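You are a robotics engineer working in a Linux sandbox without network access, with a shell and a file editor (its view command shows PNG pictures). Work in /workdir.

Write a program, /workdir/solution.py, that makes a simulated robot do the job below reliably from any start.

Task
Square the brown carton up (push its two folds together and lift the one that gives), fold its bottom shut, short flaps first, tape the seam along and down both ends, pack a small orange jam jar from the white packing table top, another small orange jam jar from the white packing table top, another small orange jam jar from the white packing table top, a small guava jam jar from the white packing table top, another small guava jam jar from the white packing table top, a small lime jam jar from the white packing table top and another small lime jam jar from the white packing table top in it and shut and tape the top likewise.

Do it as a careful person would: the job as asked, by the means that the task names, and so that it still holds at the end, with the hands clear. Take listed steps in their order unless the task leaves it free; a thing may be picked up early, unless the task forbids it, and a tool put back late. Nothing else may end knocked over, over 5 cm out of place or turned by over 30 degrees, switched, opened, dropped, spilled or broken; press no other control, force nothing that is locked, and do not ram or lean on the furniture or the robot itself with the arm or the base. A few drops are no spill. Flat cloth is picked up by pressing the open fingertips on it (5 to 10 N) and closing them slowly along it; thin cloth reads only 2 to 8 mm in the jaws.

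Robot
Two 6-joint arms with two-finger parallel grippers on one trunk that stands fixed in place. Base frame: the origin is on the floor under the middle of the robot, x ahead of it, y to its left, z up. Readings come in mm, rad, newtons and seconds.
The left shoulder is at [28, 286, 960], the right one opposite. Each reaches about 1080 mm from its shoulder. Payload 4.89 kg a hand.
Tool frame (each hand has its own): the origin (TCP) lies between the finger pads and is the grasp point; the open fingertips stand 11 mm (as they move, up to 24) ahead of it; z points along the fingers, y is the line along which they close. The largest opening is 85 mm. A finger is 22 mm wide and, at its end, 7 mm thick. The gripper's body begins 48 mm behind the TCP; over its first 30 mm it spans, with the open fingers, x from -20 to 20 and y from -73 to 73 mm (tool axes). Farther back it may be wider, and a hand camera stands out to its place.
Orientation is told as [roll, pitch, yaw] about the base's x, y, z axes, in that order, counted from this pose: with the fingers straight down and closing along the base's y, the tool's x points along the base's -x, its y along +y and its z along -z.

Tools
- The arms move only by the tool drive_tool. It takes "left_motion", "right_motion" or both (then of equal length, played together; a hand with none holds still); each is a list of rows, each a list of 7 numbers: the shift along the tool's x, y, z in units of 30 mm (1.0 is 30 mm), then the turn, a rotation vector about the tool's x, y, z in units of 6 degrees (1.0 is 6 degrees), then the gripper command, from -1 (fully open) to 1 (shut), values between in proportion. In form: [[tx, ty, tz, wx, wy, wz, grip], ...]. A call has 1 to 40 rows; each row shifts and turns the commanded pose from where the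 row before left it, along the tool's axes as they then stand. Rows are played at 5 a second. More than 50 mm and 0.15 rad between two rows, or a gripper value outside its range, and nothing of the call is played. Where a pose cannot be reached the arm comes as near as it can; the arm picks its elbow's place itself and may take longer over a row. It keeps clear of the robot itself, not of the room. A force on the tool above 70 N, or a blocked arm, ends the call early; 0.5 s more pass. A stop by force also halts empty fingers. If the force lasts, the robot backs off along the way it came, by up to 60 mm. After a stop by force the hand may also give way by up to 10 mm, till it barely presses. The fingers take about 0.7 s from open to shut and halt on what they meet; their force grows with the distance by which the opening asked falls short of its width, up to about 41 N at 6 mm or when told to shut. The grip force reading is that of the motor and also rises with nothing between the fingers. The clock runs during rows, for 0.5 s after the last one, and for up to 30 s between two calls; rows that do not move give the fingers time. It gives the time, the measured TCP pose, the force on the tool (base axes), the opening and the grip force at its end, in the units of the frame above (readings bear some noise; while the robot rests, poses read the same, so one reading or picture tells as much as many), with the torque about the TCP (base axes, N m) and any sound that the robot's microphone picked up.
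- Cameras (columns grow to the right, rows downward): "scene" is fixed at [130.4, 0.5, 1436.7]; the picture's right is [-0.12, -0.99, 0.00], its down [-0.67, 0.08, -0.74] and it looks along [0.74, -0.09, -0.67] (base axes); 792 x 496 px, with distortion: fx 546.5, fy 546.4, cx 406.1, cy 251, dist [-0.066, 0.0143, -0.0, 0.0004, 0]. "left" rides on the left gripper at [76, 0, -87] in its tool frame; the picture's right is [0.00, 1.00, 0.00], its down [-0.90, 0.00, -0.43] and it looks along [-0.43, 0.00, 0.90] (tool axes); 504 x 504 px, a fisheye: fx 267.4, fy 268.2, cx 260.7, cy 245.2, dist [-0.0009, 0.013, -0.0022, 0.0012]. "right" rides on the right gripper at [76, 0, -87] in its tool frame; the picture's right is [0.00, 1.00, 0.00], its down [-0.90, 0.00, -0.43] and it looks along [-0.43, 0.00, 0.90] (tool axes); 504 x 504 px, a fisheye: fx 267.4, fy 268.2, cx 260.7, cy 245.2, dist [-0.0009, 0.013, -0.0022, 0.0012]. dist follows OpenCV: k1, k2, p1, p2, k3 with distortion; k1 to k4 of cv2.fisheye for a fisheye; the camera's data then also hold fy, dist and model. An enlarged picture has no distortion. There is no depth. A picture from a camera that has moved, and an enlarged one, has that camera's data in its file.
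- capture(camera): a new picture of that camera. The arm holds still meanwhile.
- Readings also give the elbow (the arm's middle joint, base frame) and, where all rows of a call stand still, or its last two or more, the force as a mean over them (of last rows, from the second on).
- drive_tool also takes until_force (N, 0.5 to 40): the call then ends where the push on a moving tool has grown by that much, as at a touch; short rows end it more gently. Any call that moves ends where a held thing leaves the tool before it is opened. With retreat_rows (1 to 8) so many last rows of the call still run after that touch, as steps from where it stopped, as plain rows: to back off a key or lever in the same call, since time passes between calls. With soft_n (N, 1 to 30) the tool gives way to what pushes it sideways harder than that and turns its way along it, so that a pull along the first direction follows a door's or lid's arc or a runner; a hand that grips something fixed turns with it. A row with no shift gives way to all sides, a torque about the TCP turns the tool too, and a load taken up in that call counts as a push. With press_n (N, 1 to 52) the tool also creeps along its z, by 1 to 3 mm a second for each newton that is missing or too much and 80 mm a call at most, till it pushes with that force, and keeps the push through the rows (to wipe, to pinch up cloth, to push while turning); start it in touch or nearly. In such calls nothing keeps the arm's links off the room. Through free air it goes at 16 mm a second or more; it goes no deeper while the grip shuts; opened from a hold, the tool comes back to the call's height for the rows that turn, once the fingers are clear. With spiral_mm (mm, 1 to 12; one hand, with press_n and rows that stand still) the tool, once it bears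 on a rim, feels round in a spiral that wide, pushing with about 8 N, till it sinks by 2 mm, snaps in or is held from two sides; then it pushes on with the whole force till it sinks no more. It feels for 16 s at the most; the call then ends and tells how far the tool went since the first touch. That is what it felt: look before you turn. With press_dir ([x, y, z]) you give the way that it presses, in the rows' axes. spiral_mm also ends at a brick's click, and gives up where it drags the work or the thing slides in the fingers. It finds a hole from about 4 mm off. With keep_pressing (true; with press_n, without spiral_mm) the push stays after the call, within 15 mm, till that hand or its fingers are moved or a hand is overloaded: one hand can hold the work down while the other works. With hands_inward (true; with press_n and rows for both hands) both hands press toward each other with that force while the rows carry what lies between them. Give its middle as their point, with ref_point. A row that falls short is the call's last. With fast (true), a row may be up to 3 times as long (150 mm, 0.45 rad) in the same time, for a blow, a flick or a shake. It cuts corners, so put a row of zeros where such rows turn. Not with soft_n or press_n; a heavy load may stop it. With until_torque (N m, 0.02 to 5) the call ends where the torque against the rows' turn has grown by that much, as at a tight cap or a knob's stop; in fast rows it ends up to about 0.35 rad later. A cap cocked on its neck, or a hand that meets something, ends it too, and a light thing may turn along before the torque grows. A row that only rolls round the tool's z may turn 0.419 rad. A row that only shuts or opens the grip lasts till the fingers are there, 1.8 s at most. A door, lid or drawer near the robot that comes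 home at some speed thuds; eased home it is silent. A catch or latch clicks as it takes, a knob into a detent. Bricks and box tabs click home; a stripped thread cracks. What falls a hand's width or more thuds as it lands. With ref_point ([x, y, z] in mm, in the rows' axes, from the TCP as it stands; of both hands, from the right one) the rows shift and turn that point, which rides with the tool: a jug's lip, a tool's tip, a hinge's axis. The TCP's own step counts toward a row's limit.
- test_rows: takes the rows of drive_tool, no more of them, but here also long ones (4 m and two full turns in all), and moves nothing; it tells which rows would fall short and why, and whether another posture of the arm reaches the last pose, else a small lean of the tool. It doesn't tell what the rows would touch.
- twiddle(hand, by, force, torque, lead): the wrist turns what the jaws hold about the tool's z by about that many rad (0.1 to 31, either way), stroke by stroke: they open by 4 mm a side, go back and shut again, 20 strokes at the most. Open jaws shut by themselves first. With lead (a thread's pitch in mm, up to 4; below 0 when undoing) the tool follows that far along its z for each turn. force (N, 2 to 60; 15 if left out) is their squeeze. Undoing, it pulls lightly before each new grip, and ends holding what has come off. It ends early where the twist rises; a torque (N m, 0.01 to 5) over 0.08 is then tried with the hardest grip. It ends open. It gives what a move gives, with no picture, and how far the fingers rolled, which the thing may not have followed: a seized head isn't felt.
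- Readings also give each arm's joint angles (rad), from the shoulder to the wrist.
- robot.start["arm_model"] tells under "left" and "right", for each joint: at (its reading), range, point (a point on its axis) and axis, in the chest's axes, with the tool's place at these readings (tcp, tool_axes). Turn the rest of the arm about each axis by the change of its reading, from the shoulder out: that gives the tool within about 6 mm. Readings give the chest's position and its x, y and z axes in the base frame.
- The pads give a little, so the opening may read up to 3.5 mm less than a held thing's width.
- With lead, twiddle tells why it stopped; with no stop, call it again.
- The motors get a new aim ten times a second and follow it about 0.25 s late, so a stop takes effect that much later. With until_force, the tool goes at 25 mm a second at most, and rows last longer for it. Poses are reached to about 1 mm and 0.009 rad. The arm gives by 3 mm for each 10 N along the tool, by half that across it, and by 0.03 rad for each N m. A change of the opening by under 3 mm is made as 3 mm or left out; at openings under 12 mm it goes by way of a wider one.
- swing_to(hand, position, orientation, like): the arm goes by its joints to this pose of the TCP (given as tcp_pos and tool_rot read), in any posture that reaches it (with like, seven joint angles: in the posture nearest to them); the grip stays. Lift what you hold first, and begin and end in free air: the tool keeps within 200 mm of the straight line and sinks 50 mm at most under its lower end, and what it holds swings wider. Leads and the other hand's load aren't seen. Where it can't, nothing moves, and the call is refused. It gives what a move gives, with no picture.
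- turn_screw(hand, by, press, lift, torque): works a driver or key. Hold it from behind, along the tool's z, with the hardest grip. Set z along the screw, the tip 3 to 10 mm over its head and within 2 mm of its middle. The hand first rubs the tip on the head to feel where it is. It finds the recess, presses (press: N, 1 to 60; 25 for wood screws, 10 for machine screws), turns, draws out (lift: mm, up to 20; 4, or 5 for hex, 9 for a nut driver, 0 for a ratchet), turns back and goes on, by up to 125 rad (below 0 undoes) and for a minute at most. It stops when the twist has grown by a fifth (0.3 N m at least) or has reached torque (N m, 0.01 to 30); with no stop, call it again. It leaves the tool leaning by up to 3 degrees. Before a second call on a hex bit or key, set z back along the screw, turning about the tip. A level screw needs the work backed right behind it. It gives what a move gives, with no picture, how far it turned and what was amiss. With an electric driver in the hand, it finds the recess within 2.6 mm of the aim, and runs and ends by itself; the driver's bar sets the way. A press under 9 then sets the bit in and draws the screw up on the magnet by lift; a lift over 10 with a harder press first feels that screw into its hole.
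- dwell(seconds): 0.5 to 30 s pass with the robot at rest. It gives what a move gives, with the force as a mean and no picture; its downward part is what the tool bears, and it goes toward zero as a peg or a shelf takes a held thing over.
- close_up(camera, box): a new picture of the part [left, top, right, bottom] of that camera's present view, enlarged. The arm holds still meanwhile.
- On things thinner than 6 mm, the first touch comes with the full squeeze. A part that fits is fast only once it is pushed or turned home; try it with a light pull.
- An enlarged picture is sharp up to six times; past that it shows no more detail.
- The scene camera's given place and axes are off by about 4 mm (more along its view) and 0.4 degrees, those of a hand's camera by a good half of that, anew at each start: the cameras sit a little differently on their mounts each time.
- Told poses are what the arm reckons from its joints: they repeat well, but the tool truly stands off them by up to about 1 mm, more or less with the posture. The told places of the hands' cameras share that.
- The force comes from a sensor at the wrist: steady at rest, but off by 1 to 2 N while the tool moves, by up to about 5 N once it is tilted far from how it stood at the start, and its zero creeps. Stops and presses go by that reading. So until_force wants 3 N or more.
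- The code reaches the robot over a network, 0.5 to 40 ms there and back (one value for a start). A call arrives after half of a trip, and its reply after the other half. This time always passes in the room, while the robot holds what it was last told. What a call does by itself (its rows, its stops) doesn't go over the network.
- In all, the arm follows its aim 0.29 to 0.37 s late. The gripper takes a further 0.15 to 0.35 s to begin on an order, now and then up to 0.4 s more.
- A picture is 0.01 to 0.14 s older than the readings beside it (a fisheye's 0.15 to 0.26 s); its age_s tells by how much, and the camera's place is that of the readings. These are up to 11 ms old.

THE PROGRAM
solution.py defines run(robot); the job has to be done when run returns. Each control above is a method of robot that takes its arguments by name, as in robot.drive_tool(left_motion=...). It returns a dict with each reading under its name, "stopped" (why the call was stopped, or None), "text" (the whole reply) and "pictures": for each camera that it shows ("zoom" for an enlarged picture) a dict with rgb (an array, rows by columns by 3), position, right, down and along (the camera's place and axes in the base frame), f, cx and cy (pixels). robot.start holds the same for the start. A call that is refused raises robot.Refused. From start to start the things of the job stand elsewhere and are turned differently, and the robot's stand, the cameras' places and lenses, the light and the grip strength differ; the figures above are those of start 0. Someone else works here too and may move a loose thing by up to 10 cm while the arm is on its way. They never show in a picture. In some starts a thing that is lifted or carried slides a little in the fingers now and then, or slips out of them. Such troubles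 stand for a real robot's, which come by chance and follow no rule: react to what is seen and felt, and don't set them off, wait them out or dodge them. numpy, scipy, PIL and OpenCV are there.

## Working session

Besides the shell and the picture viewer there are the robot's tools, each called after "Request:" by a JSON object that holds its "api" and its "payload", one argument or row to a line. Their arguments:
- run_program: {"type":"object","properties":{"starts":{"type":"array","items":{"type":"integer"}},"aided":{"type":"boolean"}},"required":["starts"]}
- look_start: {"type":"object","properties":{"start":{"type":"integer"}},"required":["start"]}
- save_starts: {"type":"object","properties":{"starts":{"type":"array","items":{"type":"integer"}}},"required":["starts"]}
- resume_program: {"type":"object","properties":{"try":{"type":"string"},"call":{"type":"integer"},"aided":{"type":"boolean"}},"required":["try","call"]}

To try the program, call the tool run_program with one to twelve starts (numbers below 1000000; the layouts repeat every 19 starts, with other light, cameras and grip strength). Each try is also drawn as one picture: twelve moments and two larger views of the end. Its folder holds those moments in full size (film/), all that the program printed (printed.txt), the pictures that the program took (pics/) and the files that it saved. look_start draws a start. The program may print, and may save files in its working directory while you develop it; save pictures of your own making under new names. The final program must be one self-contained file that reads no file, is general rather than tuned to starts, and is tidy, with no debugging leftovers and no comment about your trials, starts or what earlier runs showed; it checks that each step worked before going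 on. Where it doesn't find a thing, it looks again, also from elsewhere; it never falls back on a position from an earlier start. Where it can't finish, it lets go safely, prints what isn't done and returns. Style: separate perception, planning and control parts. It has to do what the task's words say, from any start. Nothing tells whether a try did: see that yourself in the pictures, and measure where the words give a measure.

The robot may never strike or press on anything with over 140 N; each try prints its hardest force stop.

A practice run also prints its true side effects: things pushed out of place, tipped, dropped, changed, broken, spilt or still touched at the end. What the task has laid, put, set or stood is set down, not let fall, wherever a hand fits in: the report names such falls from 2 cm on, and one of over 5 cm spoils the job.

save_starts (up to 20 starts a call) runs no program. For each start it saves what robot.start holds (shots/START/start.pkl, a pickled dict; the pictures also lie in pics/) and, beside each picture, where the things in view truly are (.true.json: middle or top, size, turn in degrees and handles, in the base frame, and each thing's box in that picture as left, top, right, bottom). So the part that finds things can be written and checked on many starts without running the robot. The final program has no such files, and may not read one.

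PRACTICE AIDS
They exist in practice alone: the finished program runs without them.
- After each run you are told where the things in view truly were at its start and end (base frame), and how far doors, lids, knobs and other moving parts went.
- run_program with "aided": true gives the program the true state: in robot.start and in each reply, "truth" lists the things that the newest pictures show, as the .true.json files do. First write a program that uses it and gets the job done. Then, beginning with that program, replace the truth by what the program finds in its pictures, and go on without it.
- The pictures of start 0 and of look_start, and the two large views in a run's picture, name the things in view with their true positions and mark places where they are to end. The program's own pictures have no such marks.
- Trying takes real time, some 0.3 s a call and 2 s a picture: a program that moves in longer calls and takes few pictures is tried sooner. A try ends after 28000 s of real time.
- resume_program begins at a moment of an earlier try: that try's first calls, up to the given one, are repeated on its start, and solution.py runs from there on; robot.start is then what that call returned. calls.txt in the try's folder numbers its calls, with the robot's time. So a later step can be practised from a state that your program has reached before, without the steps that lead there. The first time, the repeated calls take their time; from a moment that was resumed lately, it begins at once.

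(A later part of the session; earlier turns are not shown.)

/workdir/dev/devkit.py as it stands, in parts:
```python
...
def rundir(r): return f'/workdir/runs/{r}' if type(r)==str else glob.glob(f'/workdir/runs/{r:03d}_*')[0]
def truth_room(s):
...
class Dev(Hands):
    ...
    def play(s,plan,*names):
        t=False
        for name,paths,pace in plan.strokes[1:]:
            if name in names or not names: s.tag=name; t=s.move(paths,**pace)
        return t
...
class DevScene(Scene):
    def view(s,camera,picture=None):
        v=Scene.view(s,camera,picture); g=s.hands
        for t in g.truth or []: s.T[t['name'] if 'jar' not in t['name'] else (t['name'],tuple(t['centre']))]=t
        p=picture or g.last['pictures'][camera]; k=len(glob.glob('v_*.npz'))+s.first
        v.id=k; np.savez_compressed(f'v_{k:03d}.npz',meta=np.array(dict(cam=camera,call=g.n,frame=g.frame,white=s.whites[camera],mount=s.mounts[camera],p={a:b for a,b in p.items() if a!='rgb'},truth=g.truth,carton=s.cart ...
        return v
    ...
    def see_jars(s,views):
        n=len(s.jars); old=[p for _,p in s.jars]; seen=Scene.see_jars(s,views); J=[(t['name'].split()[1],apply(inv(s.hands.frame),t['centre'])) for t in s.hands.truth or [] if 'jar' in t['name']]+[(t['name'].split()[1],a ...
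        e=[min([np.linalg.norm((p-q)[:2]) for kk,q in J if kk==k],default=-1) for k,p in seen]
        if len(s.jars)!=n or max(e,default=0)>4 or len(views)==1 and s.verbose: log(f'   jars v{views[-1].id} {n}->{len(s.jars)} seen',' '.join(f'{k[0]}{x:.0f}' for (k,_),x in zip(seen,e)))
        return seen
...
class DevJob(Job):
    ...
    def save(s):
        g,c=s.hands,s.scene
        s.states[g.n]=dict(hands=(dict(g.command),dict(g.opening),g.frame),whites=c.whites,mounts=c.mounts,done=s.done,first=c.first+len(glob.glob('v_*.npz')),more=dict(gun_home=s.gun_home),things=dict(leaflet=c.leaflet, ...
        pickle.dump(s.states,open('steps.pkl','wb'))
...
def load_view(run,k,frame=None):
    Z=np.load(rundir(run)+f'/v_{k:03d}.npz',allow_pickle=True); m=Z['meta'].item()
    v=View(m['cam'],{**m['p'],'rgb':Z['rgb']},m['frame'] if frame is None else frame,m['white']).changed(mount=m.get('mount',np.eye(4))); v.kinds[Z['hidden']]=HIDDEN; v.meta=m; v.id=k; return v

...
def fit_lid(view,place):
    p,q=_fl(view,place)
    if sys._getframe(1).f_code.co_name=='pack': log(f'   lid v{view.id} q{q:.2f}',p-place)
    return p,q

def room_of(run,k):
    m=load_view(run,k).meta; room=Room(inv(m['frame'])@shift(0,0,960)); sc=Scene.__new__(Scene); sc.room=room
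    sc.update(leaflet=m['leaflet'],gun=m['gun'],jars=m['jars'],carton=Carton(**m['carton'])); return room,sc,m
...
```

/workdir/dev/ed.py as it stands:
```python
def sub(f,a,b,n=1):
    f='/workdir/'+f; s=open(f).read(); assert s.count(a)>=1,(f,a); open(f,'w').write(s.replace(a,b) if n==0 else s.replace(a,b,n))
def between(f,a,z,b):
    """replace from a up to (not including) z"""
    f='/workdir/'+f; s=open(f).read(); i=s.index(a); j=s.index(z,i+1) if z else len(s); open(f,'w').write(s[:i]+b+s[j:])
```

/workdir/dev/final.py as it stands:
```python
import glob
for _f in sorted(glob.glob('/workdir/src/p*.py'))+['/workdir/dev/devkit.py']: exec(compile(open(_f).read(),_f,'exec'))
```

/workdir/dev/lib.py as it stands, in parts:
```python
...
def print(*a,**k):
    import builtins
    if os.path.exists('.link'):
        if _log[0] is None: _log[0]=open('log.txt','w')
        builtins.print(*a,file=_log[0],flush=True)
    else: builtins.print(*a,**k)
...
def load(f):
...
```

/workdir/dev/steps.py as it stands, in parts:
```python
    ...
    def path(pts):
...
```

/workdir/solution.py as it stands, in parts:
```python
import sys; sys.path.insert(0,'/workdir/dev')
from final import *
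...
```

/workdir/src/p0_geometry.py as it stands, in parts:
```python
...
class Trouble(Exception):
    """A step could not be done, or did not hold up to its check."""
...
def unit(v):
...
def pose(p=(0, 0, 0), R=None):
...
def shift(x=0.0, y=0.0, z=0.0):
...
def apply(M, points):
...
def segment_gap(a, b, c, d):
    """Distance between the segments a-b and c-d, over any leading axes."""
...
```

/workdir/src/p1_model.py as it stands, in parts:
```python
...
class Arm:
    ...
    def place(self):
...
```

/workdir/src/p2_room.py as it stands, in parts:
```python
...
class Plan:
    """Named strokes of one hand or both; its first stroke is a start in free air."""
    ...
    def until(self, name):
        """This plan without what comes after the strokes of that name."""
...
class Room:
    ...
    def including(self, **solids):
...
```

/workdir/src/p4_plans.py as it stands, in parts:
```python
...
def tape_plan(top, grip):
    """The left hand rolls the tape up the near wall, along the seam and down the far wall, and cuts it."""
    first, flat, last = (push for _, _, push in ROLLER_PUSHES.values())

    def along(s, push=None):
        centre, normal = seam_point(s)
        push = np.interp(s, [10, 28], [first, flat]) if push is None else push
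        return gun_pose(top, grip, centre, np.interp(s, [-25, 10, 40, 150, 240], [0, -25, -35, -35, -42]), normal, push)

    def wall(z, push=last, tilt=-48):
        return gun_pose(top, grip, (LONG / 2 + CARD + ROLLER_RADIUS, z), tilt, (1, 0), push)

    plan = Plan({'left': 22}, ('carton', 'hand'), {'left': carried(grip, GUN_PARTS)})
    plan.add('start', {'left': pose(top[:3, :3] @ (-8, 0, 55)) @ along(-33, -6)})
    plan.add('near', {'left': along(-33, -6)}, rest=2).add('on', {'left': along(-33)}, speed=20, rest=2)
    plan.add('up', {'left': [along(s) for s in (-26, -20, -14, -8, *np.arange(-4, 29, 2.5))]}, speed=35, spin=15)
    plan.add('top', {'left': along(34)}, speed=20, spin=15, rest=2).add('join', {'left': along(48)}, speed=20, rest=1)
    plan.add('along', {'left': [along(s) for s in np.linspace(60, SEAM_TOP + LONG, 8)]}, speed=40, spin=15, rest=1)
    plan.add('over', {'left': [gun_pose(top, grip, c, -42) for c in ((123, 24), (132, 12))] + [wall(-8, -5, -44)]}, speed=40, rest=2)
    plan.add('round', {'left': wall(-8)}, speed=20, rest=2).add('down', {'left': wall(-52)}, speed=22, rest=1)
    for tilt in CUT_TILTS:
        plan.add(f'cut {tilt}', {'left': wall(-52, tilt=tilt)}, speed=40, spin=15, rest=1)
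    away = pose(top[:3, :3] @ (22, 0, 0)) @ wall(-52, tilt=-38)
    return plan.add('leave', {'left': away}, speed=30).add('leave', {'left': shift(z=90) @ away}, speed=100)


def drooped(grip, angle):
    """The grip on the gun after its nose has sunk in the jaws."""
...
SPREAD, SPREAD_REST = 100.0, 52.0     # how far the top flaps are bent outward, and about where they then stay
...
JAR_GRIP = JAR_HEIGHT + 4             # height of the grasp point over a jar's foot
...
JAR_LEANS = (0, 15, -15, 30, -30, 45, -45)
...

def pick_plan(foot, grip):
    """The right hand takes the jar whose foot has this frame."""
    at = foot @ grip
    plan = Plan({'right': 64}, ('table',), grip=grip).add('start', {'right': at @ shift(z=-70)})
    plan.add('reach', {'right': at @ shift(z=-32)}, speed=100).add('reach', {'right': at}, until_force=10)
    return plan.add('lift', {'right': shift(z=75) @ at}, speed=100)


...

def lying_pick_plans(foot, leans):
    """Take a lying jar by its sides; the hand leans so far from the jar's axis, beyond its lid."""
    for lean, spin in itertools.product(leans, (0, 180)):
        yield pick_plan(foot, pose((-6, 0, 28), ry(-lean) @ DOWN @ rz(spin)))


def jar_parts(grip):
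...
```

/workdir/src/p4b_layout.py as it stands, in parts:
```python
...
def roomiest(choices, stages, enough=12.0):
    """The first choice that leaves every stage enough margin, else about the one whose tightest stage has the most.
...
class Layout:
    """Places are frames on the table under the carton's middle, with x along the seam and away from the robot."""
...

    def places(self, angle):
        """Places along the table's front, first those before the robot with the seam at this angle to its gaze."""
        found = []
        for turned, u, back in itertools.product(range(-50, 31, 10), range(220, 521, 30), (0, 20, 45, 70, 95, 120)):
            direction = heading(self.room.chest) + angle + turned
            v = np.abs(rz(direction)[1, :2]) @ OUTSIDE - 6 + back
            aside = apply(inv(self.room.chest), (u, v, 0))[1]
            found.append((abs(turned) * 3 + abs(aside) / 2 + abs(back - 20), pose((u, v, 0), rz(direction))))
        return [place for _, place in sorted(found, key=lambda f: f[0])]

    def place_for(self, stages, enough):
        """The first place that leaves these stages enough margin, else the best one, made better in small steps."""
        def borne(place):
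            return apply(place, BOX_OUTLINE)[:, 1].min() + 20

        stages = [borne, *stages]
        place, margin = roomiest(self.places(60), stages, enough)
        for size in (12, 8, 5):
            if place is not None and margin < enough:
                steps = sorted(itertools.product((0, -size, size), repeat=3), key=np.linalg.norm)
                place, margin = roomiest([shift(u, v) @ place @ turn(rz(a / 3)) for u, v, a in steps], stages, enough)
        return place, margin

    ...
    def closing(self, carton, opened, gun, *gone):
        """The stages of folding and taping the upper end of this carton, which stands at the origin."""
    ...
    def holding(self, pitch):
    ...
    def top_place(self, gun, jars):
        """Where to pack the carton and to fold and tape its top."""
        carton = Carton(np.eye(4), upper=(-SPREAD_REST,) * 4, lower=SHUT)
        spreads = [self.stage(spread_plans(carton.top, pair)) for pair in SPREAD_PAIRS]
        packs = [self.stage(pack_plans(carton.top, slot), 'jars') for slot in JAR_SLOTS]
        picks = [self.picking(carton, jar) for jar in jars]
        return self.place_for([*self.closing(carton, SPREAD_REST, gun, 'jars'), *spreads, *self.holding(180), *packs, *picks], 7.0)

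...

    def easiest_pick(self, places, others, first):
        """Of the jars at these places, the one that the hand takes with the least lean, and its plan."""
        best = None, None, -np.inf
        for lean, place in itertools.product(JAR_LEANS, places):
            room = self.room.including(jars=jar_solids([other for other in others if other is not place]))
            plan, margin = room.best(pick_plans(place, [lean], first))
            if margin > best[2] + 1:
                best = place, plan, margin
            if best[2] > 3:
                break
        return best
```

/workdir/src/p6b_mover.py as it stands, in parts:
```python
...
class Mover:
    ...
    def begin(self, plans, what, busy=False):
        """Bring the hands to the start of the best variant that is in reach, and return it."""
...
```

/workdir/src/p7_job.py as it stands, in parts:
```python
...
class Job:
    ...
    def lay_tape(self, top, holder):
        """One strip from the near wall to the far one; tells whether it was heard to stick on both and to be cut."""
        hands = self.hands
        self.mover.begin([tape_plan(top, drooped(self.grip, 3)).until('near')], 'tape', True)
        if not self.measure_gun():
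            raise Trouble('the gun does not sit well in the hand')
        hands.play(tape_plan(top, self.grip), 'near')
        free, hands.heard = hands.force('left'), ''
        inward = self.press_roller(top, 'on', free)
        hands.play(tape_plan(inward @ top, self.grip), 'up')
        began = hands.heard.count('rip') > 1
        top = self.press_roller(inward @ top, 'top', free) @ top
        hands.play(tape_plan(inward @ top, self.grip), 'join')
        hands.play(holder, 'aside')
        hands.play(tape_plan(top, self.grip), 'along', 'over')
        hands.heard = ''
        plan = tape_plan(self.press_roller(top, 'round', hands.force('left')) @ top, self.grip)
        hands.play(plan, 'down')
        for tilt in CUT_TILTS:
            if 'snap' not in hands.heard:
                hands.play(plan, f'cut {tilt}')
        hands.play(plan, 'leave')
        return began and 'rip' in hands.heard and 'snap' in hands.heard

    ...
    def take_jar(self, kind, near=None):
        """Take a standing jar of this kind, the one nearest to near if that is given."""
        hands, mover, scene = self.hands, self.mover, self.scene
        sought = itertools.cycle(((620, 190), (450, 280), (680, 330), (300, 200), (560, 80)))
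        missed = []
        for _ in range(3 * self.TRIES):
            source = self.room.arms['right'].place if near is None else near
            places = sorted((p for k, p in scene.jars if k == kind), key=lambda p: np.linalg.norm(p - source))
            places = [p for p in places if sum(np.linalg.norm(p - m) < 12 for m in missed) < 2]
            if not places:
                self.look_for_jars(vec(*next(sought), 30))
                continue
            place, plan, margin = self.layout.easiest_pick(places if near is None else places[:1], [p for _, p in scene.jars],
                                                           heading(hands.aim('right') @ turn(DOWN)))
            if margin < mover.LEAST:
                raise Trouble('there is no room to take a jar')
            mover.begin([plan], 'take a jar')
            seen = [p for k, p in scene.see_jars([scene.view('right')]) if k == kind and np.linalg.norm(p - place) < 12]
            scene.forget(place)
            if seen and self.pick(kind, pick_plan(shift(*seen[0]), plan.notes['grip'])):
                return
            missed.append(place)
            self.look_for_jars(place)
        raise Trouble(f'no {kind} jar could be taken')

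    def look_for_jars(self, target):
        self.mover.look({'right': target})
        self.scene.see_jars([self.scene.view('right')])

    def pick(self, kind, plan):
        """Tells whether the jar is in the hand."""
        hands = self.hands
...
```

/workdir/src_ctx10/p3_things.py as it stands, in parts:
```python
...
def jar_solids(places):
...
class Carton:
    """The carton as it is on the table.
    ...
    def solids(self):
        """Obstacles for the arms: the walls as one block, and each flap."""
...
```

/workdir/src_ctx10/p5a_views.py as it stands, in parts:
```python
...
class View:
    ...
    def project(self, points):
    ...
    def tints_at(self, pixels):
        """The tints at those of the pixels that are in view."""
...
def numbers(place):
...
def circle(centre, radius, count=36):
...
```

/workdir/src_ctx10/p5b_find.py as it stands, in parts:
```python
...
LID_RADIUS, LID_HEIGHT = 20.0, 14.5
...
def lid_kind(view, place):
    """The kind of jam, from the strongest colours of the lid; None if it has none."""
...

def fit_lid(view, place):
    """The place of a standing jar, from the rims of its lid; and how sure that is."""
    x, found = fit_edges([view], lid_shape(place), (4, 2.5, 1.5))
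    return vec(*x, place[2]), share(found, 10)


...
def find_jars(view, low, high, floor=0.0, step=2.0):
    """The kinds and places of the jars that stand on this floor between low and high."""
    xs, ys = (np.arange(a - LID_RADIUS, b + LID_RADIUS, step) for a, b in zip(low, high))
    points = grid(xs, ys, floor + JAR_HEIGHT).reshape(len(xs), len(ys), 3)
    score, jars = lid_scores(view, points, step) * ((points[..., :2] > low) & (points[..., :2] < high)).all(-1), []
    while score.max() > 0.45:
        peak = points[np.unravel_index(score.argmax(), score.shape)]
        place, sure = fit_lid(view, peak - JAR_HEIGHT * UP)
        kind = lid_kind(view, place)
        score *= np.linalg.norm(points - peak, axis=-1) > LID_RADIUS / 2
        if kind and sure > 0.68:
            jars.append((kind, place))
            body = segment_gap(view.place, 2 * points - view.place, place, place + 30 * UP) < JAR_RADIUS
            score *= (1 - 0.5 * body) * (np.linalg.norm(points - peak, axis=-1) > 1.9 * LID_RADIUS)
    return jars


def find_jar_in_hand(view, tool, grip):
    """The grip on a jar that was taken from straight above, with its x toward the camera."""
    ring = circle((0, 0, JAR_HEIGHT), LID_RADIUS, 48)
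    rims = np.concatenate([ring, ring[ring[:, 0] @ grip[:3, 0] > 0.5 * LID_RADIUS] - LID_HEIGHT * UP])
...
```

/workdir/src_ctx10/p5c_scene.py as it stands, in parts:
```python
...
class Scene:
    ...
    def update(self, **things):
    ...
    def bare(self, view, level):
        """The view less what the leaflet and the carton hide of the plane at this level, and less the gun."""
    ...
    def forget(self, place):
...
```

```bash
cd /workdir && export OMP_NUM_THREADS=1 OPENBLAS_NUM_THREADS=1; python - <<'E'
import sys; sys.path.insert(0,'/workdir/dev')
from ed import *
sub('src/p4_plans.py',"""    plan.add('start', {'left': pose(top[:3, :3] @ (-8, 0, 55)) @ along(-33, -6)})
""","""    plan.add('start', {'left': shift(z=55) @ along(30, 0)})
    plan.add('back', {'left': pose(top[:3, :3] @ (-8, 0, 55)) @ along(-33, -6)}, speed=100, spin=30, rest=2)
""")
sub('src/p7_job.py',"""        self.mover.begin([tape_plan(top, drooped(self.grip, 3)).until('near')], 'tape', True)
""","""        hands.play(self.mover.begin([tape_plan(top, drooped(self.grip, 3)).until('near')], 'tape', True), 'back')
""")
E
./dr "-n2 18 16 11" "-n3 18 13 8"; ./go 99; cat solution.py
```

```text
RETRY there is no room to fold the short flaps ['close:194', 'fold:213', 'approach:122', 'begin:76', 'choose:30']
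18: (253,202,109) (265,204,109) FAIL step 13 there is no room to fold the short flaps robot 487s cpu 43s 4:24s | retries ['there is no room to fold the short flaps'] | tight ['carry the carton: -2 l gun -2', 'open the top flaps: -2 l leaflet -2', 'take the gun: -2 l carton -2', 'tape: 1 other -11@0:h1/w2'] 
RETRY there is no room to take the gun ['close:196', 'take_gun:241', 'begin:76', 'choose:30']
16: (275,260,106) (268,251,113) FAIL step 13 there is no room to take the gun robot 549s cpu 54s 2:16s 4:27s | retries ['there is no room to take the gun'] | tight ['take the gun: -3 l carton -3', 'tape: -1 other -13@0:h1/w2'] 
11: (370,133,84) (291,103,92) DONE robot 606s cpu 47s 2:17s 4:21s 
RETRY there is no room to tape ['close:197', 'lay_tape:277', 'begin:76', 'choose:30']
18: (253,202,110) (267,202,112) FAIL step 13 there is no room to tape robot 566s cpu 44s 4:24s | retries ['there is no room to tape'] | tight ['carry the carton: -2 l gun -2', 'fold the short flaps: 0 pair -15', 'open the top flaps: 3 l leaflet 3', 'take the gun: -1 l carton -1', 'tape: -1 other -13@0:h1/w2'] 
RETRY there is no room to carry the carton ['turn_over:327', 'approach:122', 'begin:76', 'choose:30']
13: (255,235,102) FAIL step 4 there is no room to carry the carton robot 245s cpu 36s | retries ['there is no room to carry the carton'] | tight ['fold the short flaps: -1 pair -15', 'take the gun: -3 l carton -3', 'tape: -2 other -14@0:h1/w2'] 
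8: (267,215,107) (268,211,110) DONE robot 616s cpu 54s 2:13s 4:26s | tight ['carry the carton: -2 l gun -2', 'tape: -5 other -17@0:h1/w2', 'tape: 0 other -12@0:h1/w2'] 
import sys; sys.path.insert(0,'/workdir/dev')
from final import *
def run(robot): DevJob(robot).go(99)
```

```bash
cd /workdir && export OMP_NUM_THREADS=1 OPENBLAS_NUM_THREADS=1; python - <<'E'
import sys; sys.path.insert(0,'/workdir/dev')
from ed import *
sub('src/p4_plans.py',"shift(z=55) @ along(30, 0)","pose(top[:3, :3] @ (15, 45, 75)) @ along(-33, -6)")
sub('src/p4_plans.py',"along(-33, -6)}, speed=100, spin=30, rest=2)","along(-33, -6)}, speed=100, rest=2)")
E
./dr "-n2 18 16 11 8" "-n3 18 13 8 16"
```

```text
18: (283,215,109) (275,212,130) DONE robot 623s cpu 49s 2:15s 4:22s 
16: (279,265,112) (278,276,127) DONE robot 616s cpu 62s 2:24s 4:26s | tight ['take the gun: 1 l carton 1'] 
11: (399,142,104) (398,117,106) DONE robot 628s cpu 32s 2:15s 
8: (277,217,112) (289,240,125) DONE robot 618s cpu 50s 2:19s 4:19s 
18: (283,215,112) (278,211,133) DONE robot 627s cpu 49s 2:16s 4:21s | tight ['tape: 3 other -9@1:w3/upper'] 
13: (268,230,104) (266,243,127) DONE robot 601s cpu 47s 2:16s 4:19s | tight ['fold the short flaps: 2 pair -15', ] 
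8: (280,218,113) (288,234,126) DONE robot 637s cpu 49s 2:17s 4:20s 
16: (281,268,111) (281,271,127) DONE robot 616s cpu 57s 2:21s 4:25s | tight ['take the gun: 1 l carton 1'] 
```

```bash
cd /workdir && cat dev/t_jstat.py; grep -n "def close_to" -A5 src/p5a_views.py; grep -n "def tints_at" -A6 src/p5a_views.py; grep -n "^def share" -A6 src/p5*.py; grep -n "^def fit_edges" -A42 src/p5a_views.py; ls -d runs/04[89]* runs/05*
```

```text
import sys; sys.path.insert(0,'/workdir/dev')
from final import *
out=[]
for run in sys.argv[2:]:
    H=pickle.load(open(rundir(run)+'/steps.pkl','rb')); c0=min(H)
    for f in sorted(glob.glob(rundir(run)+'/v_*.npz')):
        k=int(f[-7:-4]); v=load_view(run,k); m=v.meta
        if m['cam']=='scene' or m['call']<=c0 or not m['jars'] or not m['truth']: continue
        room,sc,_=room_of(run,k); cp=rundir(run)+f'/c_{k:03d}.pkl'; cq=rundir(run)+f'/c_{k+1:03d}.pkl'
        if not (os.path.exists(cp) or os.path.exists(cq) or m['cam']=='right' and v.place[2]<260 and sc.carton.lower==SHUT and min(sc.carton.upper)<-20): continue
        T=[(t['name'].split()[1],apply(inv(m['frame']),t['centre'])*(1,1,0)) for t in m['truth'] if 'jar' in t['name']]
        b=sc.bare(v,JAR_HEIGHT)
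        for kind,p in find_jars(b,(30,15),(750,450)):
            if min(s.distance(p+10*UP) for s in room.solids['carton'])<=5: continue
            e=min([np.linalg.norm(p-q) for kk,q in T if kk==kind],default=99)
            out.append((run,k,kind,p,e))
pickle.dump(out,open(sys.argv[1],'wb'))
68:    def close_to(self, points):
69-        """Whether these points are near enough to show small things well."""
70-        return np.linalg.norm(points - self.place, axis=-1) < 2.2 * self.focal[0]
71-
72-    def rays(self, pixels):
73-        flat = (np.asarray(pixels, float) - self.centre) / self.focal
90:    def tints_at(self, pixels):
91-        """The tints at those of the pixels that are in view."""
92-        return tints(self.colours(pixels))[self.kind(pixels) != HIDDEN] - self.white
93-
94-    def without(self, capsules=(), boxes=(), level=0.0):
95-        """This picture less the parts in which these capsules and boxes hide the plane at this level."""
96-        rays = self.rays(np.stack(np.indices(self.kinds.shape)[::-1], -1)[2::4, 2::4])
src/p5a_views.py:263:def share(found, least=10):
src/p5a_views.py-264-    """The share of the pieces in view that were found; 0 if there are too few to tell."""
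src/p5a_views.py-265-    return float(np.nansum(found) / max(np.isfinite(found).sum(), 2 * least))
220:def fit_edges(views, shape, reaches, moved=lambda view, x: view):
221-    """Fit a shape's numbers so that its edges lie on those of the pictures; moved lets them shift the cameras too.
222-
223-    Returns the numbers and, for each picture and piece, 1 if it was found, 0 if not and nan if it is not in view."""
224-    start, spread = np.array(shape.start, float), np.array(shape.spread, float)
225-    x = start.copy()
226-    for reach in reaches:
227-        pieces = shape.pieces(x)
228-        pixels, normal, strength = map(np.array, zip(*[find_edges(moved(view, x), pieces, reach) for view in views]))
229-        shown = np.array([shape.shown(x, view.place) & (s >= 0) for view, s in zip(views, strength)])
230-        weight = shown * np.clip((strength - 0.03) / 0.1, 0, 1)
231-
232-        def misses(x):
233-            middles = shape.pieces(x).mean(1)
234-            return (([moved(view, x).project(middles) for view in views] - pixels) * normal).sum(-1)
235-
236-        miss = misses(x)
237-        slope = np.stack([(misses(x + 0.01 * d) - miss).ravel() * 100 for d in np.diag(spread)], 1)
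238-        for scale in (reach / 2, reach / 4, reach / 6):
239-            w = (weight / (1 + (miss / max(scale, 0.6)) ** 2) ** 2).ravel()
240-            x -= spread * np.linalg.solve(slope.T * w @ slope + np.eye(len(x)), slope.T * w @ miss.ravel() + (x - start) / spread)
241-            miss = misses(x)
242-    return x, np.where(shown, (np.abs(miss) < 1.5) & (weight > 0.1), np.nan)
243-
244-
245-def fit_mounts(views, shapes):
246-    """How each camera sits off its told place, so that all pictures agree on where these shapes are."""
247-    cameras, cuts = sorted({view.camera for view in views}), np.cumsum([len(shape.start) for shape in shapes])
248-
249-    def parts(x):
250-        return zip(shapes, np.split(x, cuts))
251-
252-    def mount(camera, x):
253-        return nudge(x[cuts[-1]:].reshape(-1, 6)[cameras.index(camera)])
254-
255-    whole = Shape(np.concatenate([shape.start for shape in shapes] + [np.zeros(6 * len(cameras))]),
256-                  np.concatenate([shape.spread for shape in shapes] + [(2, 2, 4, 0.25, 0.25, 0.25)] * len(cameras)),
257-                  lambda x: np.concatenate([shape.pieces(part) for shape, part in parts(x)]),
258-                  lambda x, eye: np.concatenate([shape.shown(part, eye) for shape, part in parts(x)]))
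259-    x, _ = fit_edges(views, whole, (8, 5, 3, 2), lambda view, x: view.changed(mount=mount(view.camera, x)))
260-    return {camera: mount(camera, x) for camera in cameras}
261-
262-
runs/048_start11
runs/048_start13
runs/048_start16
runs/048_start5
runs/049_start5
runs/050_start11
runs/050_start13
runs/050_start16
runs/050_start5
runs/051_start13
runs/051_start16
runs/051_start18
runs/051_start4
runs/051_start7
runs/051_start8
```

```bash
cd /workdir && export OMP_NUM_THREADS=1 OPENBLAS_NUM_THREADS=1; ls -la /tmp/j1.pkl /tmp/j2.pkl; cat > /tmp/a.py <<'E'
import sys; sys.path.insert(0,'/workdir/dev')
from final import *
P=builtins.print
D=pickle.load(open('/tmp/j1.pkl','rb'))+pickle.load(open('/tmp/j2.pkl','rb'))
def cover(v,p):
    toward=unit((v.place-p)*(1,1,0)); ring=circle((0,0,0),1,24)[:,0]; near=ring[ring@toward>.35]
    top=p+JAR_HEIGHT*UP; o=[]
    for pts in (np.vstack([top+15*ring,top+7*ring[::3]]),top+LID_RADIUS*near-LID_HEIGHT*.55*UP):
        t=v.tints_at(v.project(pts)); d=np.linalg.norm(t,axis=1); o+=[np.percentile(d,15) if len(d) else np.nan]
    return o
out=[]; last=None
for run,k,kind,p,e in D:
    if last!=(run,k): v=room_of(run,k)[1].bare(load_view(run,k),JAR_HEIGHT); last=(run,k)
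    s=fit_lid(v,p)[1]; p2=v.place+(p+JAR_HEIGHT*UP-v.place)*(v.place[2]-JAR_HEIGHT+LID_HEIGHT)/(v.place[2]-JAR_HEIGHT); p2[2]=0
    q2,s2=fit_lid(v,p2); dist=np.linalg.norm(v.place-p); el=np.degrees(np.arcsin((v.place[2]-52)/dist))
    out.append((e,s,s2,np.linalg.norm(q2-p),dist,el,*cover(v,p),*cover(v,q2)))
out=np.array(out); np.save('/tmp/jf.npy',out); np.set_printoptions(precision=2)
P('e s s2 shift dist elev top side top2 side2')
for d,o in zip(D,out):
    if o[0]>6: P(d[0][2:],d[1],d[2][0],o)
g=out[out[:,0]<=6]
for q in (0,1,5,50,95,99,100): P(q,np.nanpercentile(g,q,axis=0))
E
python /tmp/a.py
```

```text
-rw-r--r-- 1 agent agent 30530 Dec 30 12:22 /tmp/j1.pkl
-rw-r--r-- 1 agent agent 31238 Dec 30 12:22 /tmp/j2.pkl
e s s2 shift dist elev top side top2 side2
0_start5 35 o [ 19.82   0.8    0.91  19.09 614.29  36.03   0.59   0.15   0.57   0.57]
0_start5 42 g [ 18.31   0.71   0.91  18.4  617.9   35.8    0.58   0.2    0.56   0.58]
0_start5 73 g [ 13.58   0.73   0.85  14.23 284.06  35.12   0.83   0.08   1.16   0.76]
0_start11 30 l [ 19.26   0.72   0.85  15.57 553.85  39.58   0.79   0.12   0.87   0.8 ]
0_start11 67 g [ 18.67   0.76   0.9   16.67 291.34  32.55   0.97   0.08   1.01   0.78]
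0_start11 71 g [ 20.01   0.78   0.8   16.9  297.39  31.92   0.84   0.09   1.16   0.76]
0_start11 72 l [  6.27   0.91   0.37  22.86 593.93  29.53   0.71   0.89   0.43   0.7 ]
0_start11 75 l [  6.63   0.91   0.4   22.87 592.56  29.57   0.68   0.91   0.43   0.67]
0_start11 77 g [ 18.48   0.71   0.85  16.23 289.96  32.79   0.96   0.06   1.1    0.87]
0_start11 86 l [  6.66   0.91   0.46  22.74 594.25  29.49   0.69   0.86   0.43   0.69]
0_start11 90 l [  6.3    0.94   0.4   22.83 593.09  29.56   0.68   0.91   0.43   0.67]
0_start13 13 g [ 37.37   0.74   0.54  27.06 545.34  27.6    0.02   0.17   0.04   0.03]
1_start16 23 o [  7.29   0.72   0.87   6.28 401.57  52.97   0.66   0.1    0.77   0.49]
1_start16 23 g [  9.28   0.67   0.71  10.   425.22  48.93   0.63   0.08   0.62   0.81]
1_start16 26 o [209.64   0.69   0.74  16.47 513.9   38.69   0.18   0.03   0.18   0.25]
1_start16 28 l [ 22.47   0.66   0.91  21.37 601.41  31.95   0.62   0.12   0.55   0.6 ]
1_start16 31 l [ 22.71   0.74   0.94  21.34 601.33  32.02   0.65   0.13   0.57   0.64]
1_start8 12 o [ 36.81   0.86   0.63  25.11 536.89  27.52   0.03   0.53   0.08   0.05]
1_start4 17 l [ 23.55   0.83   0.91  21.67 605.12  31.68   0.78   0.11   0.89   0.72]
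1_start4 32 l [ 19.64   0.83   0.92  17.75 620.15  35.37   0.71   0.09   0.7    0.71]
1_start4 47 o [ 37.3    0.71   0.54  23.51 598.54  28.85   0.4    0.04   0.36   0.41]
1_start4 72 g [ 16.74   0.8    0.45  17.99 304.42  30.74   0.96   0.09    nan   0.95]
1_start7 27 o [  7.49   0.7    0.7    6.75 445.39  52.47   0.36   0.1    0.36   0.3 ]
1_start7 37 g [ 54.38   0.74   0.69  17.13 608.7   36.89   0.1    0.05   0.2    0.09]
1_start7 42 l [ 32.11   0.78   0.6   17.32 610.41  36.28   0.42   0.29   0.54   0.28]
1_start7 64 l [ 22.66   0.77   1.    23.79 607.06  28.88   0.72   0.23   0.66   0.69]
0_start16 27 o [252.33   0.65   0.59  20.05 542.6   33.95   0.25   0.03   0.32   0.27]
0_start16 30 g [  9.88   0.71   0.68  10.34 439.81  46.88   0.32   0.15   0.3    0.74]
1_start13 12 o [ 36.71   0.86   0.54  25.6  544.89  27.62   0.04   0.51   0.09   0.04]
1_start13 12 g [ 37.87   0.66   0.34  26.95 547.72  27.47   0.02   0.17   0.04   0.03]
0 [  0.07   0.65   0.07   0.   197.74  24.05   0.06   0.28   0.01   0.11]
1 [  0.27   0.7    0.12   0.02 211.84  24.91   0.12   0.3    0.01   0.18]
5 [  0.5    0.75   0.21   4.54 222.75  26.39   0.25   0.34   0.02   0.29]
50 [  1.66   0.89   0.35  15.48 484.68  37.63   0.66   0.59   0.13   0.64]
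95 [  4.07   1.     0.6   25.56 605.19  53.5    1.08   0.87   0.64   1.01]
99 [  4.86   1.     0.92  29.26 614.46  57.59   1.16   0.98   0.93   1.16]
100 [  5.87   1.     1.    31.15 618.09  58.25   1.24   1.05   1.23   1.25]
```

```bash
cd /workdir && export OMP_NUM_THREADS=1 OPENBLAS_NUM_THREADS=1; python - <<'E'
import sys; sys.path.insert(0,'/workdir/dev')
from ed import *
sub('src/p5b_find.py','''def fit_lid(view, place):''','''def lid_coloured(view, place):
    """Whether there is colour all along the near side of a lid at place, and some on its top, which may glare."""
    ring = circle((0, 0, 0), 1, 24)[:, 0]
    near = ring[ring @ unit((view.place - place) * (1, 1, 0)) > 0.35]
    side, top = (np.linalg.norm(view.tints_at(view.project(place + JAR_HEIGHT * UP + points)), axis=1)
                 for points in (LID_RADIUS * near - 0.55 * LID_HEIGHT * UP, np.vstack([15 * ring, 7 * ring[::3]])))
    return len(side) > 1 and len(top) > 1 and np.percentile(side, 15) > 0.25 and np.median(top) > 0.12


def fit_lid(view, place):''')
sub('src/p5b_find.py','''        place, sure = fit_lid(view, peak - JAR_HEIGHT * UP)
        kind = lid_kind(view, place)
        score *= np.linalg.norm(points - peak, axis=-1) > LID_RADIUS / 2
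        if kind and sure > 0.68:
            jars.append((kind, place))
            body = segment_gap(view.place, 2 * points - view.place, place, place + 30 * UP) < JAR_RADIUS
            score *= (1 - 0.5 * body) * (np.linalg.norm(points - peak, axis=-1) > 1.9 * LID_RADIUS)
''','''        score *= np.linalg.norm(points - peak, axis=-1) > LID_RADIUS / 2
        behind = (peak - view.place) * (1, 1, 0) * LID_HEIGHT / (peak - view.place)[2]
        for top in (peak, peak + behind):             # the rim that stands out may be the lower one
            place, sure = fit_lid(view, top - JAR_HEIGHT * UP)
            kind = lid_kind(view, place)
            if kind and sure > 0.68 and lid_coloured(view, place):
                jars.append((kind, place))
                body = segment_gap(view.place, 2 * points - view.place, place, place + 30 * UP) < JAR_RADIUS
                score *= (1 - 0.5 * body) * (np.linalg.norm(points - top, axis=-1) > 1.9 * LID_RADIUS)
                break
''')
E
cat > dev/t_jsum.py <<'E'
import pickle,sys,numpy as np
D=sum((pickle.load(open(f,'rb')) for f in sys.argv[1:]),[]); print(len(D),'detections; over 6 mm:',[(d[0][2:],d[1],d[2][0],round(d[4])) for d in D if d[4]>6])
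E
python dev/t_jstat.py /tmp/k1.pkl 050_start5 050_start11 050_start13 051_start16 051_start8 & python dev/t_jstat.py /tmp/k2.pkl 051_start4 051_start7 050_start16 051_start13 051_start18; wait; python dev/t_jsum.py /tmp/k1.pkl /tmp/k2.pkl
```

```text
678 detections; over 6 mm: [('0_start11', 72, 'l', 6), ('0_start11', 75, 'l', 7), ('0_start11', 86, 'l', 7), ('0_start11', 90, 'l', 6), ('1_start7', 42, 'l', 32)]
```

```bash
cd /workdir && export OMP_NUM_THREADS=1 OPENBLAS_NUM_THREADS=1; sed -i 's|LID_HEIGHT / (peak - view.place)\[2\]|LID_HEIGHT / (view.place - peak)[2]|' src/p5b_find.py
python dev/t_jstat.py /tmp/k1.pkl 050_start5 050_start11 050_start13 051_start16 051_start8 & python dev/t_jstat.py /tmp/k2.pkl 051_start4 051_start7 050_start16 051_start13 051_start18; wait; python dev/t_jsum.py /tmp/k1.pkl /tmp/k2.pkl; python - <<'E'
import pickle,numpy as np,collections
A=sum((pickle.load(open(f,'rb')) for f in ('/tmp/j1.pkl','/tmp/j2.pkl')),[]); B=sum((pickle.load(open(f,'rb')) for f in ('/tmp/k1.pkl','/tmp/k2.pkl')),[])
print(collections.Counter(d[0] for d in A if d[4]<=6)); print(collections.Counter(d[0] for d in B if d[4]<=6))
print([(a[0][2:],a[1],a[2][0]) for a in A if a[4]<=6 and a[0] in {b[0] for b in B} and not any(b[:2]==a[:2] and np.linalg.norm(a[3]-b[3])<6 for b in B)])
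E
```

```text
701 detections; over 6 mm: [('0_start11', 72, 'l', 6), ('0_start11', 75, 'l', 7), ('0_start11', 86, 'l', 7), ('0_start11', 90, 'l', 6), ('1_start4', 38, 'o', 178), ('1_start4', 67, 'o', 119), ('1_start7', 42, 'l', 32), ('0_start16', 21, 'o', 282), ('0_start16', 30, 'o', 67)]
Counter({'050_start11': 104, '051_start4': 104, '051_start7': 101, '050_start5': 86, '050_start13': 58, '051_start18': 54, '051_start13': 50, '051_start8': 48, '050_start16': 48, '051_start16': 46})
Counter({'051_start4': 106, '050_start11': 103, '051_start7': 101, '050_start5': 88, '050_start13': 54, '051_start18': 53, '051_start16': 52, '050_start16': 48, '051_start13': 44, '051_start8': 43})
[('0_start5', 17, 'g'), ('0_start5', 57, 'g'), ('0_start5', 62, 'g'), ('0_start5', 70, 'o'), ('0_start11', 25, 'o'), ('0_start11', 40, 'g'), ('0_start11', 45, 'o'), ('0_start11', 55, 'g'), ('0_start11', 60, 'g'), ('0_start11', 76, 'o'), ('0_start11', 76, 'o'), ('0_start13', 18, 'g'), ('0_start13', 21, 'o'), ('0_start13', 27, 'o'), ('0_start13', 30, 'o'), ('1_start8', 17, 'o'), ('1_start8', 20, 'o'), ('1_start8', 23, 'g'), ('1_start8', 26, 'o'), ('1_start8', 29, 'g'), ('1_start8', 29, 'o'), ('1_start4', 47, 'o'), ('1_start7', 42, 'o'), ('1_start7', 47, 'g'), ('1_start7', 52, 'g'), ('0_start16', 17, 'g'), ('0_start16', 26, 'g'), ('1_start13', 17, 'g'), ('1_start13', 20, 'g'), ('1_start13', 20, 'o'), ('1_start13', 23, 'o'), ('1_start13', 26, 'o'), ('1_start13', 29, 'o'), ('1_start18', 17, 'o')]
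```

```bash
cd /workdir && grep -h "stayed.*False" runs/04[2-9]*/log.txt runs/05*/log.txt | head; grep -c "stayed" runs/05*/log.txt | tr '\n' ' '; echo; ls runs/051_start4; head -c 1500 runs/051_start4/printed.txt; python - <<'E'
import sys; sys.path.insert(0,'/workdir/dev')
from final import *
# true jar and gun moves in the full runs
for run in ('048_start5','048_start11','050_start5','050_start11','051_start4','051_start7'):
    known=[]; first=None
    for f in sorted(glob.glob(rundir(run)+'/v_*.npz')):
        m=np.load(f,allow_pickle=True)['meta'].item()
        if not m['truth'] or m['call']<14: 
            known+=[(t['name'],np.array(t['centre'])) for t in m['truth'] or [] if 'jar' in t['name']]; continue
        for t in m['truth']:
            if 'jar' in t['name'] and abs(t['centre'][2]-766)<2:
                c=np.array(t['centre']); d=min([np.linalg.norm(c-q) for n,q in known if n==t['name']],default=0)
                if d>8: builtins.print(run,'call',m['call'],t['name'],apply(inv(m['frame']),c)[:2],'nearest earlier',round(d),[apply(inv(m['frame']),q)[:2] for n,q in known if n==t['name'] and np.linalg.norm(c-q)<d+.01][:1])
                known.append((t['name'],c))
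E
```

```text
   stayed v21 False q0.44 d3.6
   stayed v26 False q0.45 d2.6
runs/050_start11/log.txt:12 runs/050_start13/log.txt:2 runs/050_start16/log.txt:2 runs/050_start5/log.txt:10 runs/051_start13/log.txt:2 runs/051_start16/log.txt:3 runs/051_start18/log.txt:2 runs/051_start4/log.txt:9 runs/051_start7/log.txt:10 runs/051_start8/log.txt:2 
c_013.pkl
c_018.pkl
c_022.pkl
c_026.pkl
c_027.pkl
c_033.pkl
c_038.pkl
c_043.pkl
c_048.pkl
c_053.pkl
c_055.pkl
c_059.pkl
c_063.pkl
c_067.pkl
c_071.pkl
c_073.pkl
c_077.pkl
c_081.pkl
c_085.pkl
c_090.pkl
c_095.pkl
c_101.pkl
c_102.pkl
c_108.pkl
calls.txt
film
film.png
log.txt
pics
printed.txt
solution.py
steps.pkl
v_000.npz
v_001.npz
v_002.npz
v_003.npz
v_004.npz
v_005.npz
v_006.npz
v_007.npz
v_008.npz
v_009.npz
v_010.npz
v_011.npz
v_012.npz
v_013.npz
v_014.npz
v_015.npz
v_016.npz
v_017.npz
v_018.npz
v_019.npz
v_020.npz
v_021.npz
v_022.npz
v_023.npz
v_024.npz
v_025.npz
v_026.npz
v_027.npz
v_028.npz
v_029.npz
v_030.npz
v_031.npz
v_032.npz
v_033.npz
v_034.npz
v_035.npz
v_036.npz
v_037.npz
v_038.npz
v_039.npz
v_040.npz
v_041.npz
v_042.npz
v_043.npz
v_044.npz
v_045.npz
v_046.npz
v_047.npz
v_048.npz
v_049.npz
v_050.npz
v_051.npz
v_052.npz
v_053.npz
v_054.npz
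v_055.npz
v_056.npz
v_057.npz
v_058.npz
v_059.npz
v_060.npz
v_061.npz
v_062.npz
v_063.npz
v_064.npz
v_065.npz
v_066.npz
v_067.npz
v_068.npz
v_069.npz
v_070.npz
v_071.npz
v_072.npz
v_073.npz
v_074.npz
v_075.npz
v_076.npz
v_077.npz
v_078.npz
v_079.npz
v_080.npz
v_081.npz
v_082.npz
v_083.npz
v_084.npz
v_085.npz
v_086.npz
v_087.npz
v_088.npz
v_089.npz
v_090.npz
v_091.npz
v_092.npz
v_093.npz
v_094.npz
v_095.npz
v_096.npz
v_097.npz
v_098.npz
v_099.npz
v_100.npz
v_101.npz
v_102.npz
v_103.npz
v_104.npz
v_105.npz
v_106.npz
v_107.npz
v_108.npz
048_start5 call 245 small orange jam jar [628.5  49. ] nearest earlier 79 [array([550. ,  56.7])]
048_start11 call 222 small orange jam jar [520.1 182.1] nearest earlier 85 [array([598.2, 148.8])]
050_start5 call 229 small orange jam jar [606.3  38.3] nearest earlier 59 [array([549.7,  56.7])]
050_start5 call 384 small lime jam jar [599.9 230. ] nearest earlier 59 [array([608.3, 288. ])]
050_start5 call 418 small lime jam jar [660.  232.1] nearest earlier 60 [array([599.9, 230. ])]
050_start11 call 247 small orange jam jar [627.3  50.5] nearest earlier 21 [array([607.5,  56.2])]
051_start4 call 219 small orange jam jar [583.3  41.1] nearest earlier 30 [array([584.7,  70.8])]
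051_start4 call 247 small orange jam jar [591.1  43.2] nearest earlier 8 [array([583.3,  41.1])]
051_start4 call 345 small lime jam jar [689.8 200.3] nearest earlier 101 [array([706. , 300.1])]
051_start4 call 379 small lime jam jar [568.2 229.8] nearest earlier 111 [array([488.9, 307.5])]
051_start7 call 268 small guava jam jar [600.2 201.3] nearest earlier 24 [array([597.3, 225.3])]
051_start7 call 322 small lime jam jar [687.9 170.2] nearest earlier 80 [array([695.6, 250.1])]
051_start7 call 356 small lime jam jar [599.5 200.6] nearest earlier 93 [array([687.9, 170.2])]
```

```bash
cd /workdir && export OMP_NUM_THREADS=1 OPENBLAS_NUM_THREADS=1; python - <<'E'
import sys; sys.path.insert(0,'/workdir/dev')
from ed import *
sub('src/p5b_find.py','''        for top in (peak, peak + behind):             # the rim that stands out may be the lower one''','''        for top, least in ((peak, 0.68), (peak + behind, 0.8)):           # the rim that stands out may be the lower one''')
sub('src/p5b_find.py','if kind and sure > 0.68 and lid_coloured','if kind and sure > least and lid_coloured')
between('src/p4_plans.py','def pick_plan(','def lying_pick_plans','''def pick_plan(foot, grip, backward=False):
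    """The right hand takes the jar whose foot has this frame, and lifts it straight up or backward, from under a flap."""
    at = foot @ grip
    plan = Plan({'right': 64}, ('table',), {'right': jar_parts(grip)} if backward else {}, grip=grip, backward=backward)
    plan.add('start', {'right': at @ shift(z=-70)})
    plan.add('reach', {'right': at @ shift(z=-32)}, speed=100).add('reach', {'right': at}, until_force=10)
    way = [shift(z=12) @ at, shift(z=25) @ at @ shift(z=-85)] if backward else [shift(z=75) @ at]
    return plan.add('lift', {'right': way}, speed=100)


def pick_plans(place, leans, first=0, backward=False):
    """Take a standing jar by its lid and shoulder; the hand leans about its closing line, which is turned from first."""
    for lean, angle in itertools.product(leans, sorted(range(-180, 180, 15), key=abs)):
        depth = np.interp(abs(lean), [0, 40], [0, 16])
        yield pick_plan(shift(*place), pose((0, 0, JAR_GRIP - depth), rz(first + angle) @ ry(lean) @ DOWN), backward)


''')
between('src/p4b_layout.py','    def easiest_pick',None,'''    def easiest_pick(self, places, others, first):
        """Of the jars at these places, the one that the hand takes with the least lean, and its plan."""
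        best = None, None, -np.inf
        ways = [(lean, False) for lean in JAR_LEANS] + [(lean, True) for lean in (30, -30, 45, -45, 60, -60)]
        for (lean, backward), place in itertools.product(ways, places):
            room = self.room.including(jars=jar_solids([other for other in others if other is not place]))
            plan, margin = room.best(pick_plans(place, [lean], first, backward))
            if margin > best[2] + 1:
                best = place, plan, margin
            if best[2] > 3:
                break
        return best
''')
sub('src/p4b_layout.py','''    def places(self, angle):
        """Places along the table's front, first those before the robot with the seam at this angle to its gaze."""''','''    def places(self, angle, jars=()):
        """Places along the table's front: first those before the robot, off these jars, with the seam at this angle to its gaze."""''')
sub('src/p4b_layout.py','''            found.append((abs(turned) * 3 + abs(aside) / 2 + abs(back - 20), pose''','''            crowding = max([270 - np.linalg.norm(jar - (u, v, 0)) for jar in jars] + [0])
            found.append((abs(turned) * 3 + abs(aside) / 2 + abs(back - 20) + 2 * crowding, pose''')
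sub('src/p4b_layout.py','def place_for(self, stages, enough):','def place_for(self, stages, enough, jars=()):')
sub('src/p4b_layout.py','roomiest(self.places(60), stages, enough)','roomiest(self.places(60, jars), stages, enough)')
sub('src/p4b_layout.py',"""        return self.place_for([*self.closing(carton, SPREAD_REST, gun, 'jars'), *spreads, *self.holding(180), *packs, *picks], 7.0)""","""        stages = [*self.closing(carton, SPREAD_REST, gun, 'jars'), *spreads, *self.holding(180), *packs, *picks]
        return self.place_for(stages, 7.0, jars)""")
between('src/p7_job.py',"            mover.begin([plan], 'take a jar')",'    def look_for_jars','''            mover.begin([plan], 'take a jar')
            seen = [p for k, p in scene.see_jars([scene.view('right')]) if k == kind and np.linalg.norm(p - place) < 12]
            scene.forget(place)
            if seen:
                plan = pick_plan(shift(*seen[0]), **plan.notes)
                if self.room.margin(plan) < min(margin - 3, -2):
                    scene.update(jars=scene.jars + [(kind, seen[0])])
                    continue
                if self.pick(kind, plan):
                    return
            missed.append(place)
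            self.look_for_jars(place)
        raise Trouble(f'no {kind} jar could be taken')

''')
sub('src/p7_job.py',"            mover.begin([plan], 'take a jar')","            mover.begin([plan.until('start')], 'take a jar')")
E
cat > /tmp/a.py <<'E'
import sys; sys.path.insert(0,'/workdir/dev')
from final import *
P=builtins.print
for s,pl in ((11,(400,118,105)),(10,(430,118,105))):
    F,room,gun,flat,jars=truth_room(s); L=Layout(room); tp,m=L.top_place(gun,[p for _,p in jars]); P(s,numbers(tp),m)
    c=Carton(pose((*pl[:2],0),rz(pl[2])),upper=(-52,)*4,lower=SHUT); room.solids['carton']=c.solids()
    for x in (-60,40,140):
        o=[]
        for y in (110,130,150,170):
            p=apply(c.place,(x,-y,0)); others=[q for _,q in jars if np.linalg.norm(q-p)>70]; _,plan,m=L.easiest_pick([p],others,0)
            o.append(f"{y}:{m:.0f} lean{np.degrees(np.arccos(-plan.notes['grip'][2,2])):.0f}{'b'*plan.notes['backward']}")
        P('  x',x,*o)
E
python /tmp/a.py
```

```text
11 [310.  137.7 104.8] 9.16938263955646
  x -60 110:-5 lean45b 130:-2 lean30b 150:13 lean45b 170:9 lean30
  x 40 110:-5 lean45b 130:3 lean45b 150:2 lean30 170:3 lean30
  x 140 110:-1 lean45b 130:6 lean15 150:9 lean15 170:5 lean0
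10 [340.  117.8 105. ] 8.56941190927649
  x -60 110:-6 lean45b 130:3 lean45b 150:2 lean30 170:9 lean30
  x 40 110:-10 lean45b 130:-2 lean30b 150:2 lean30b 170:1 lean15
  x 140 110:-11 lean45b 130:-4 lean45b 150:-6 lean30b 170:1 lean45b
```

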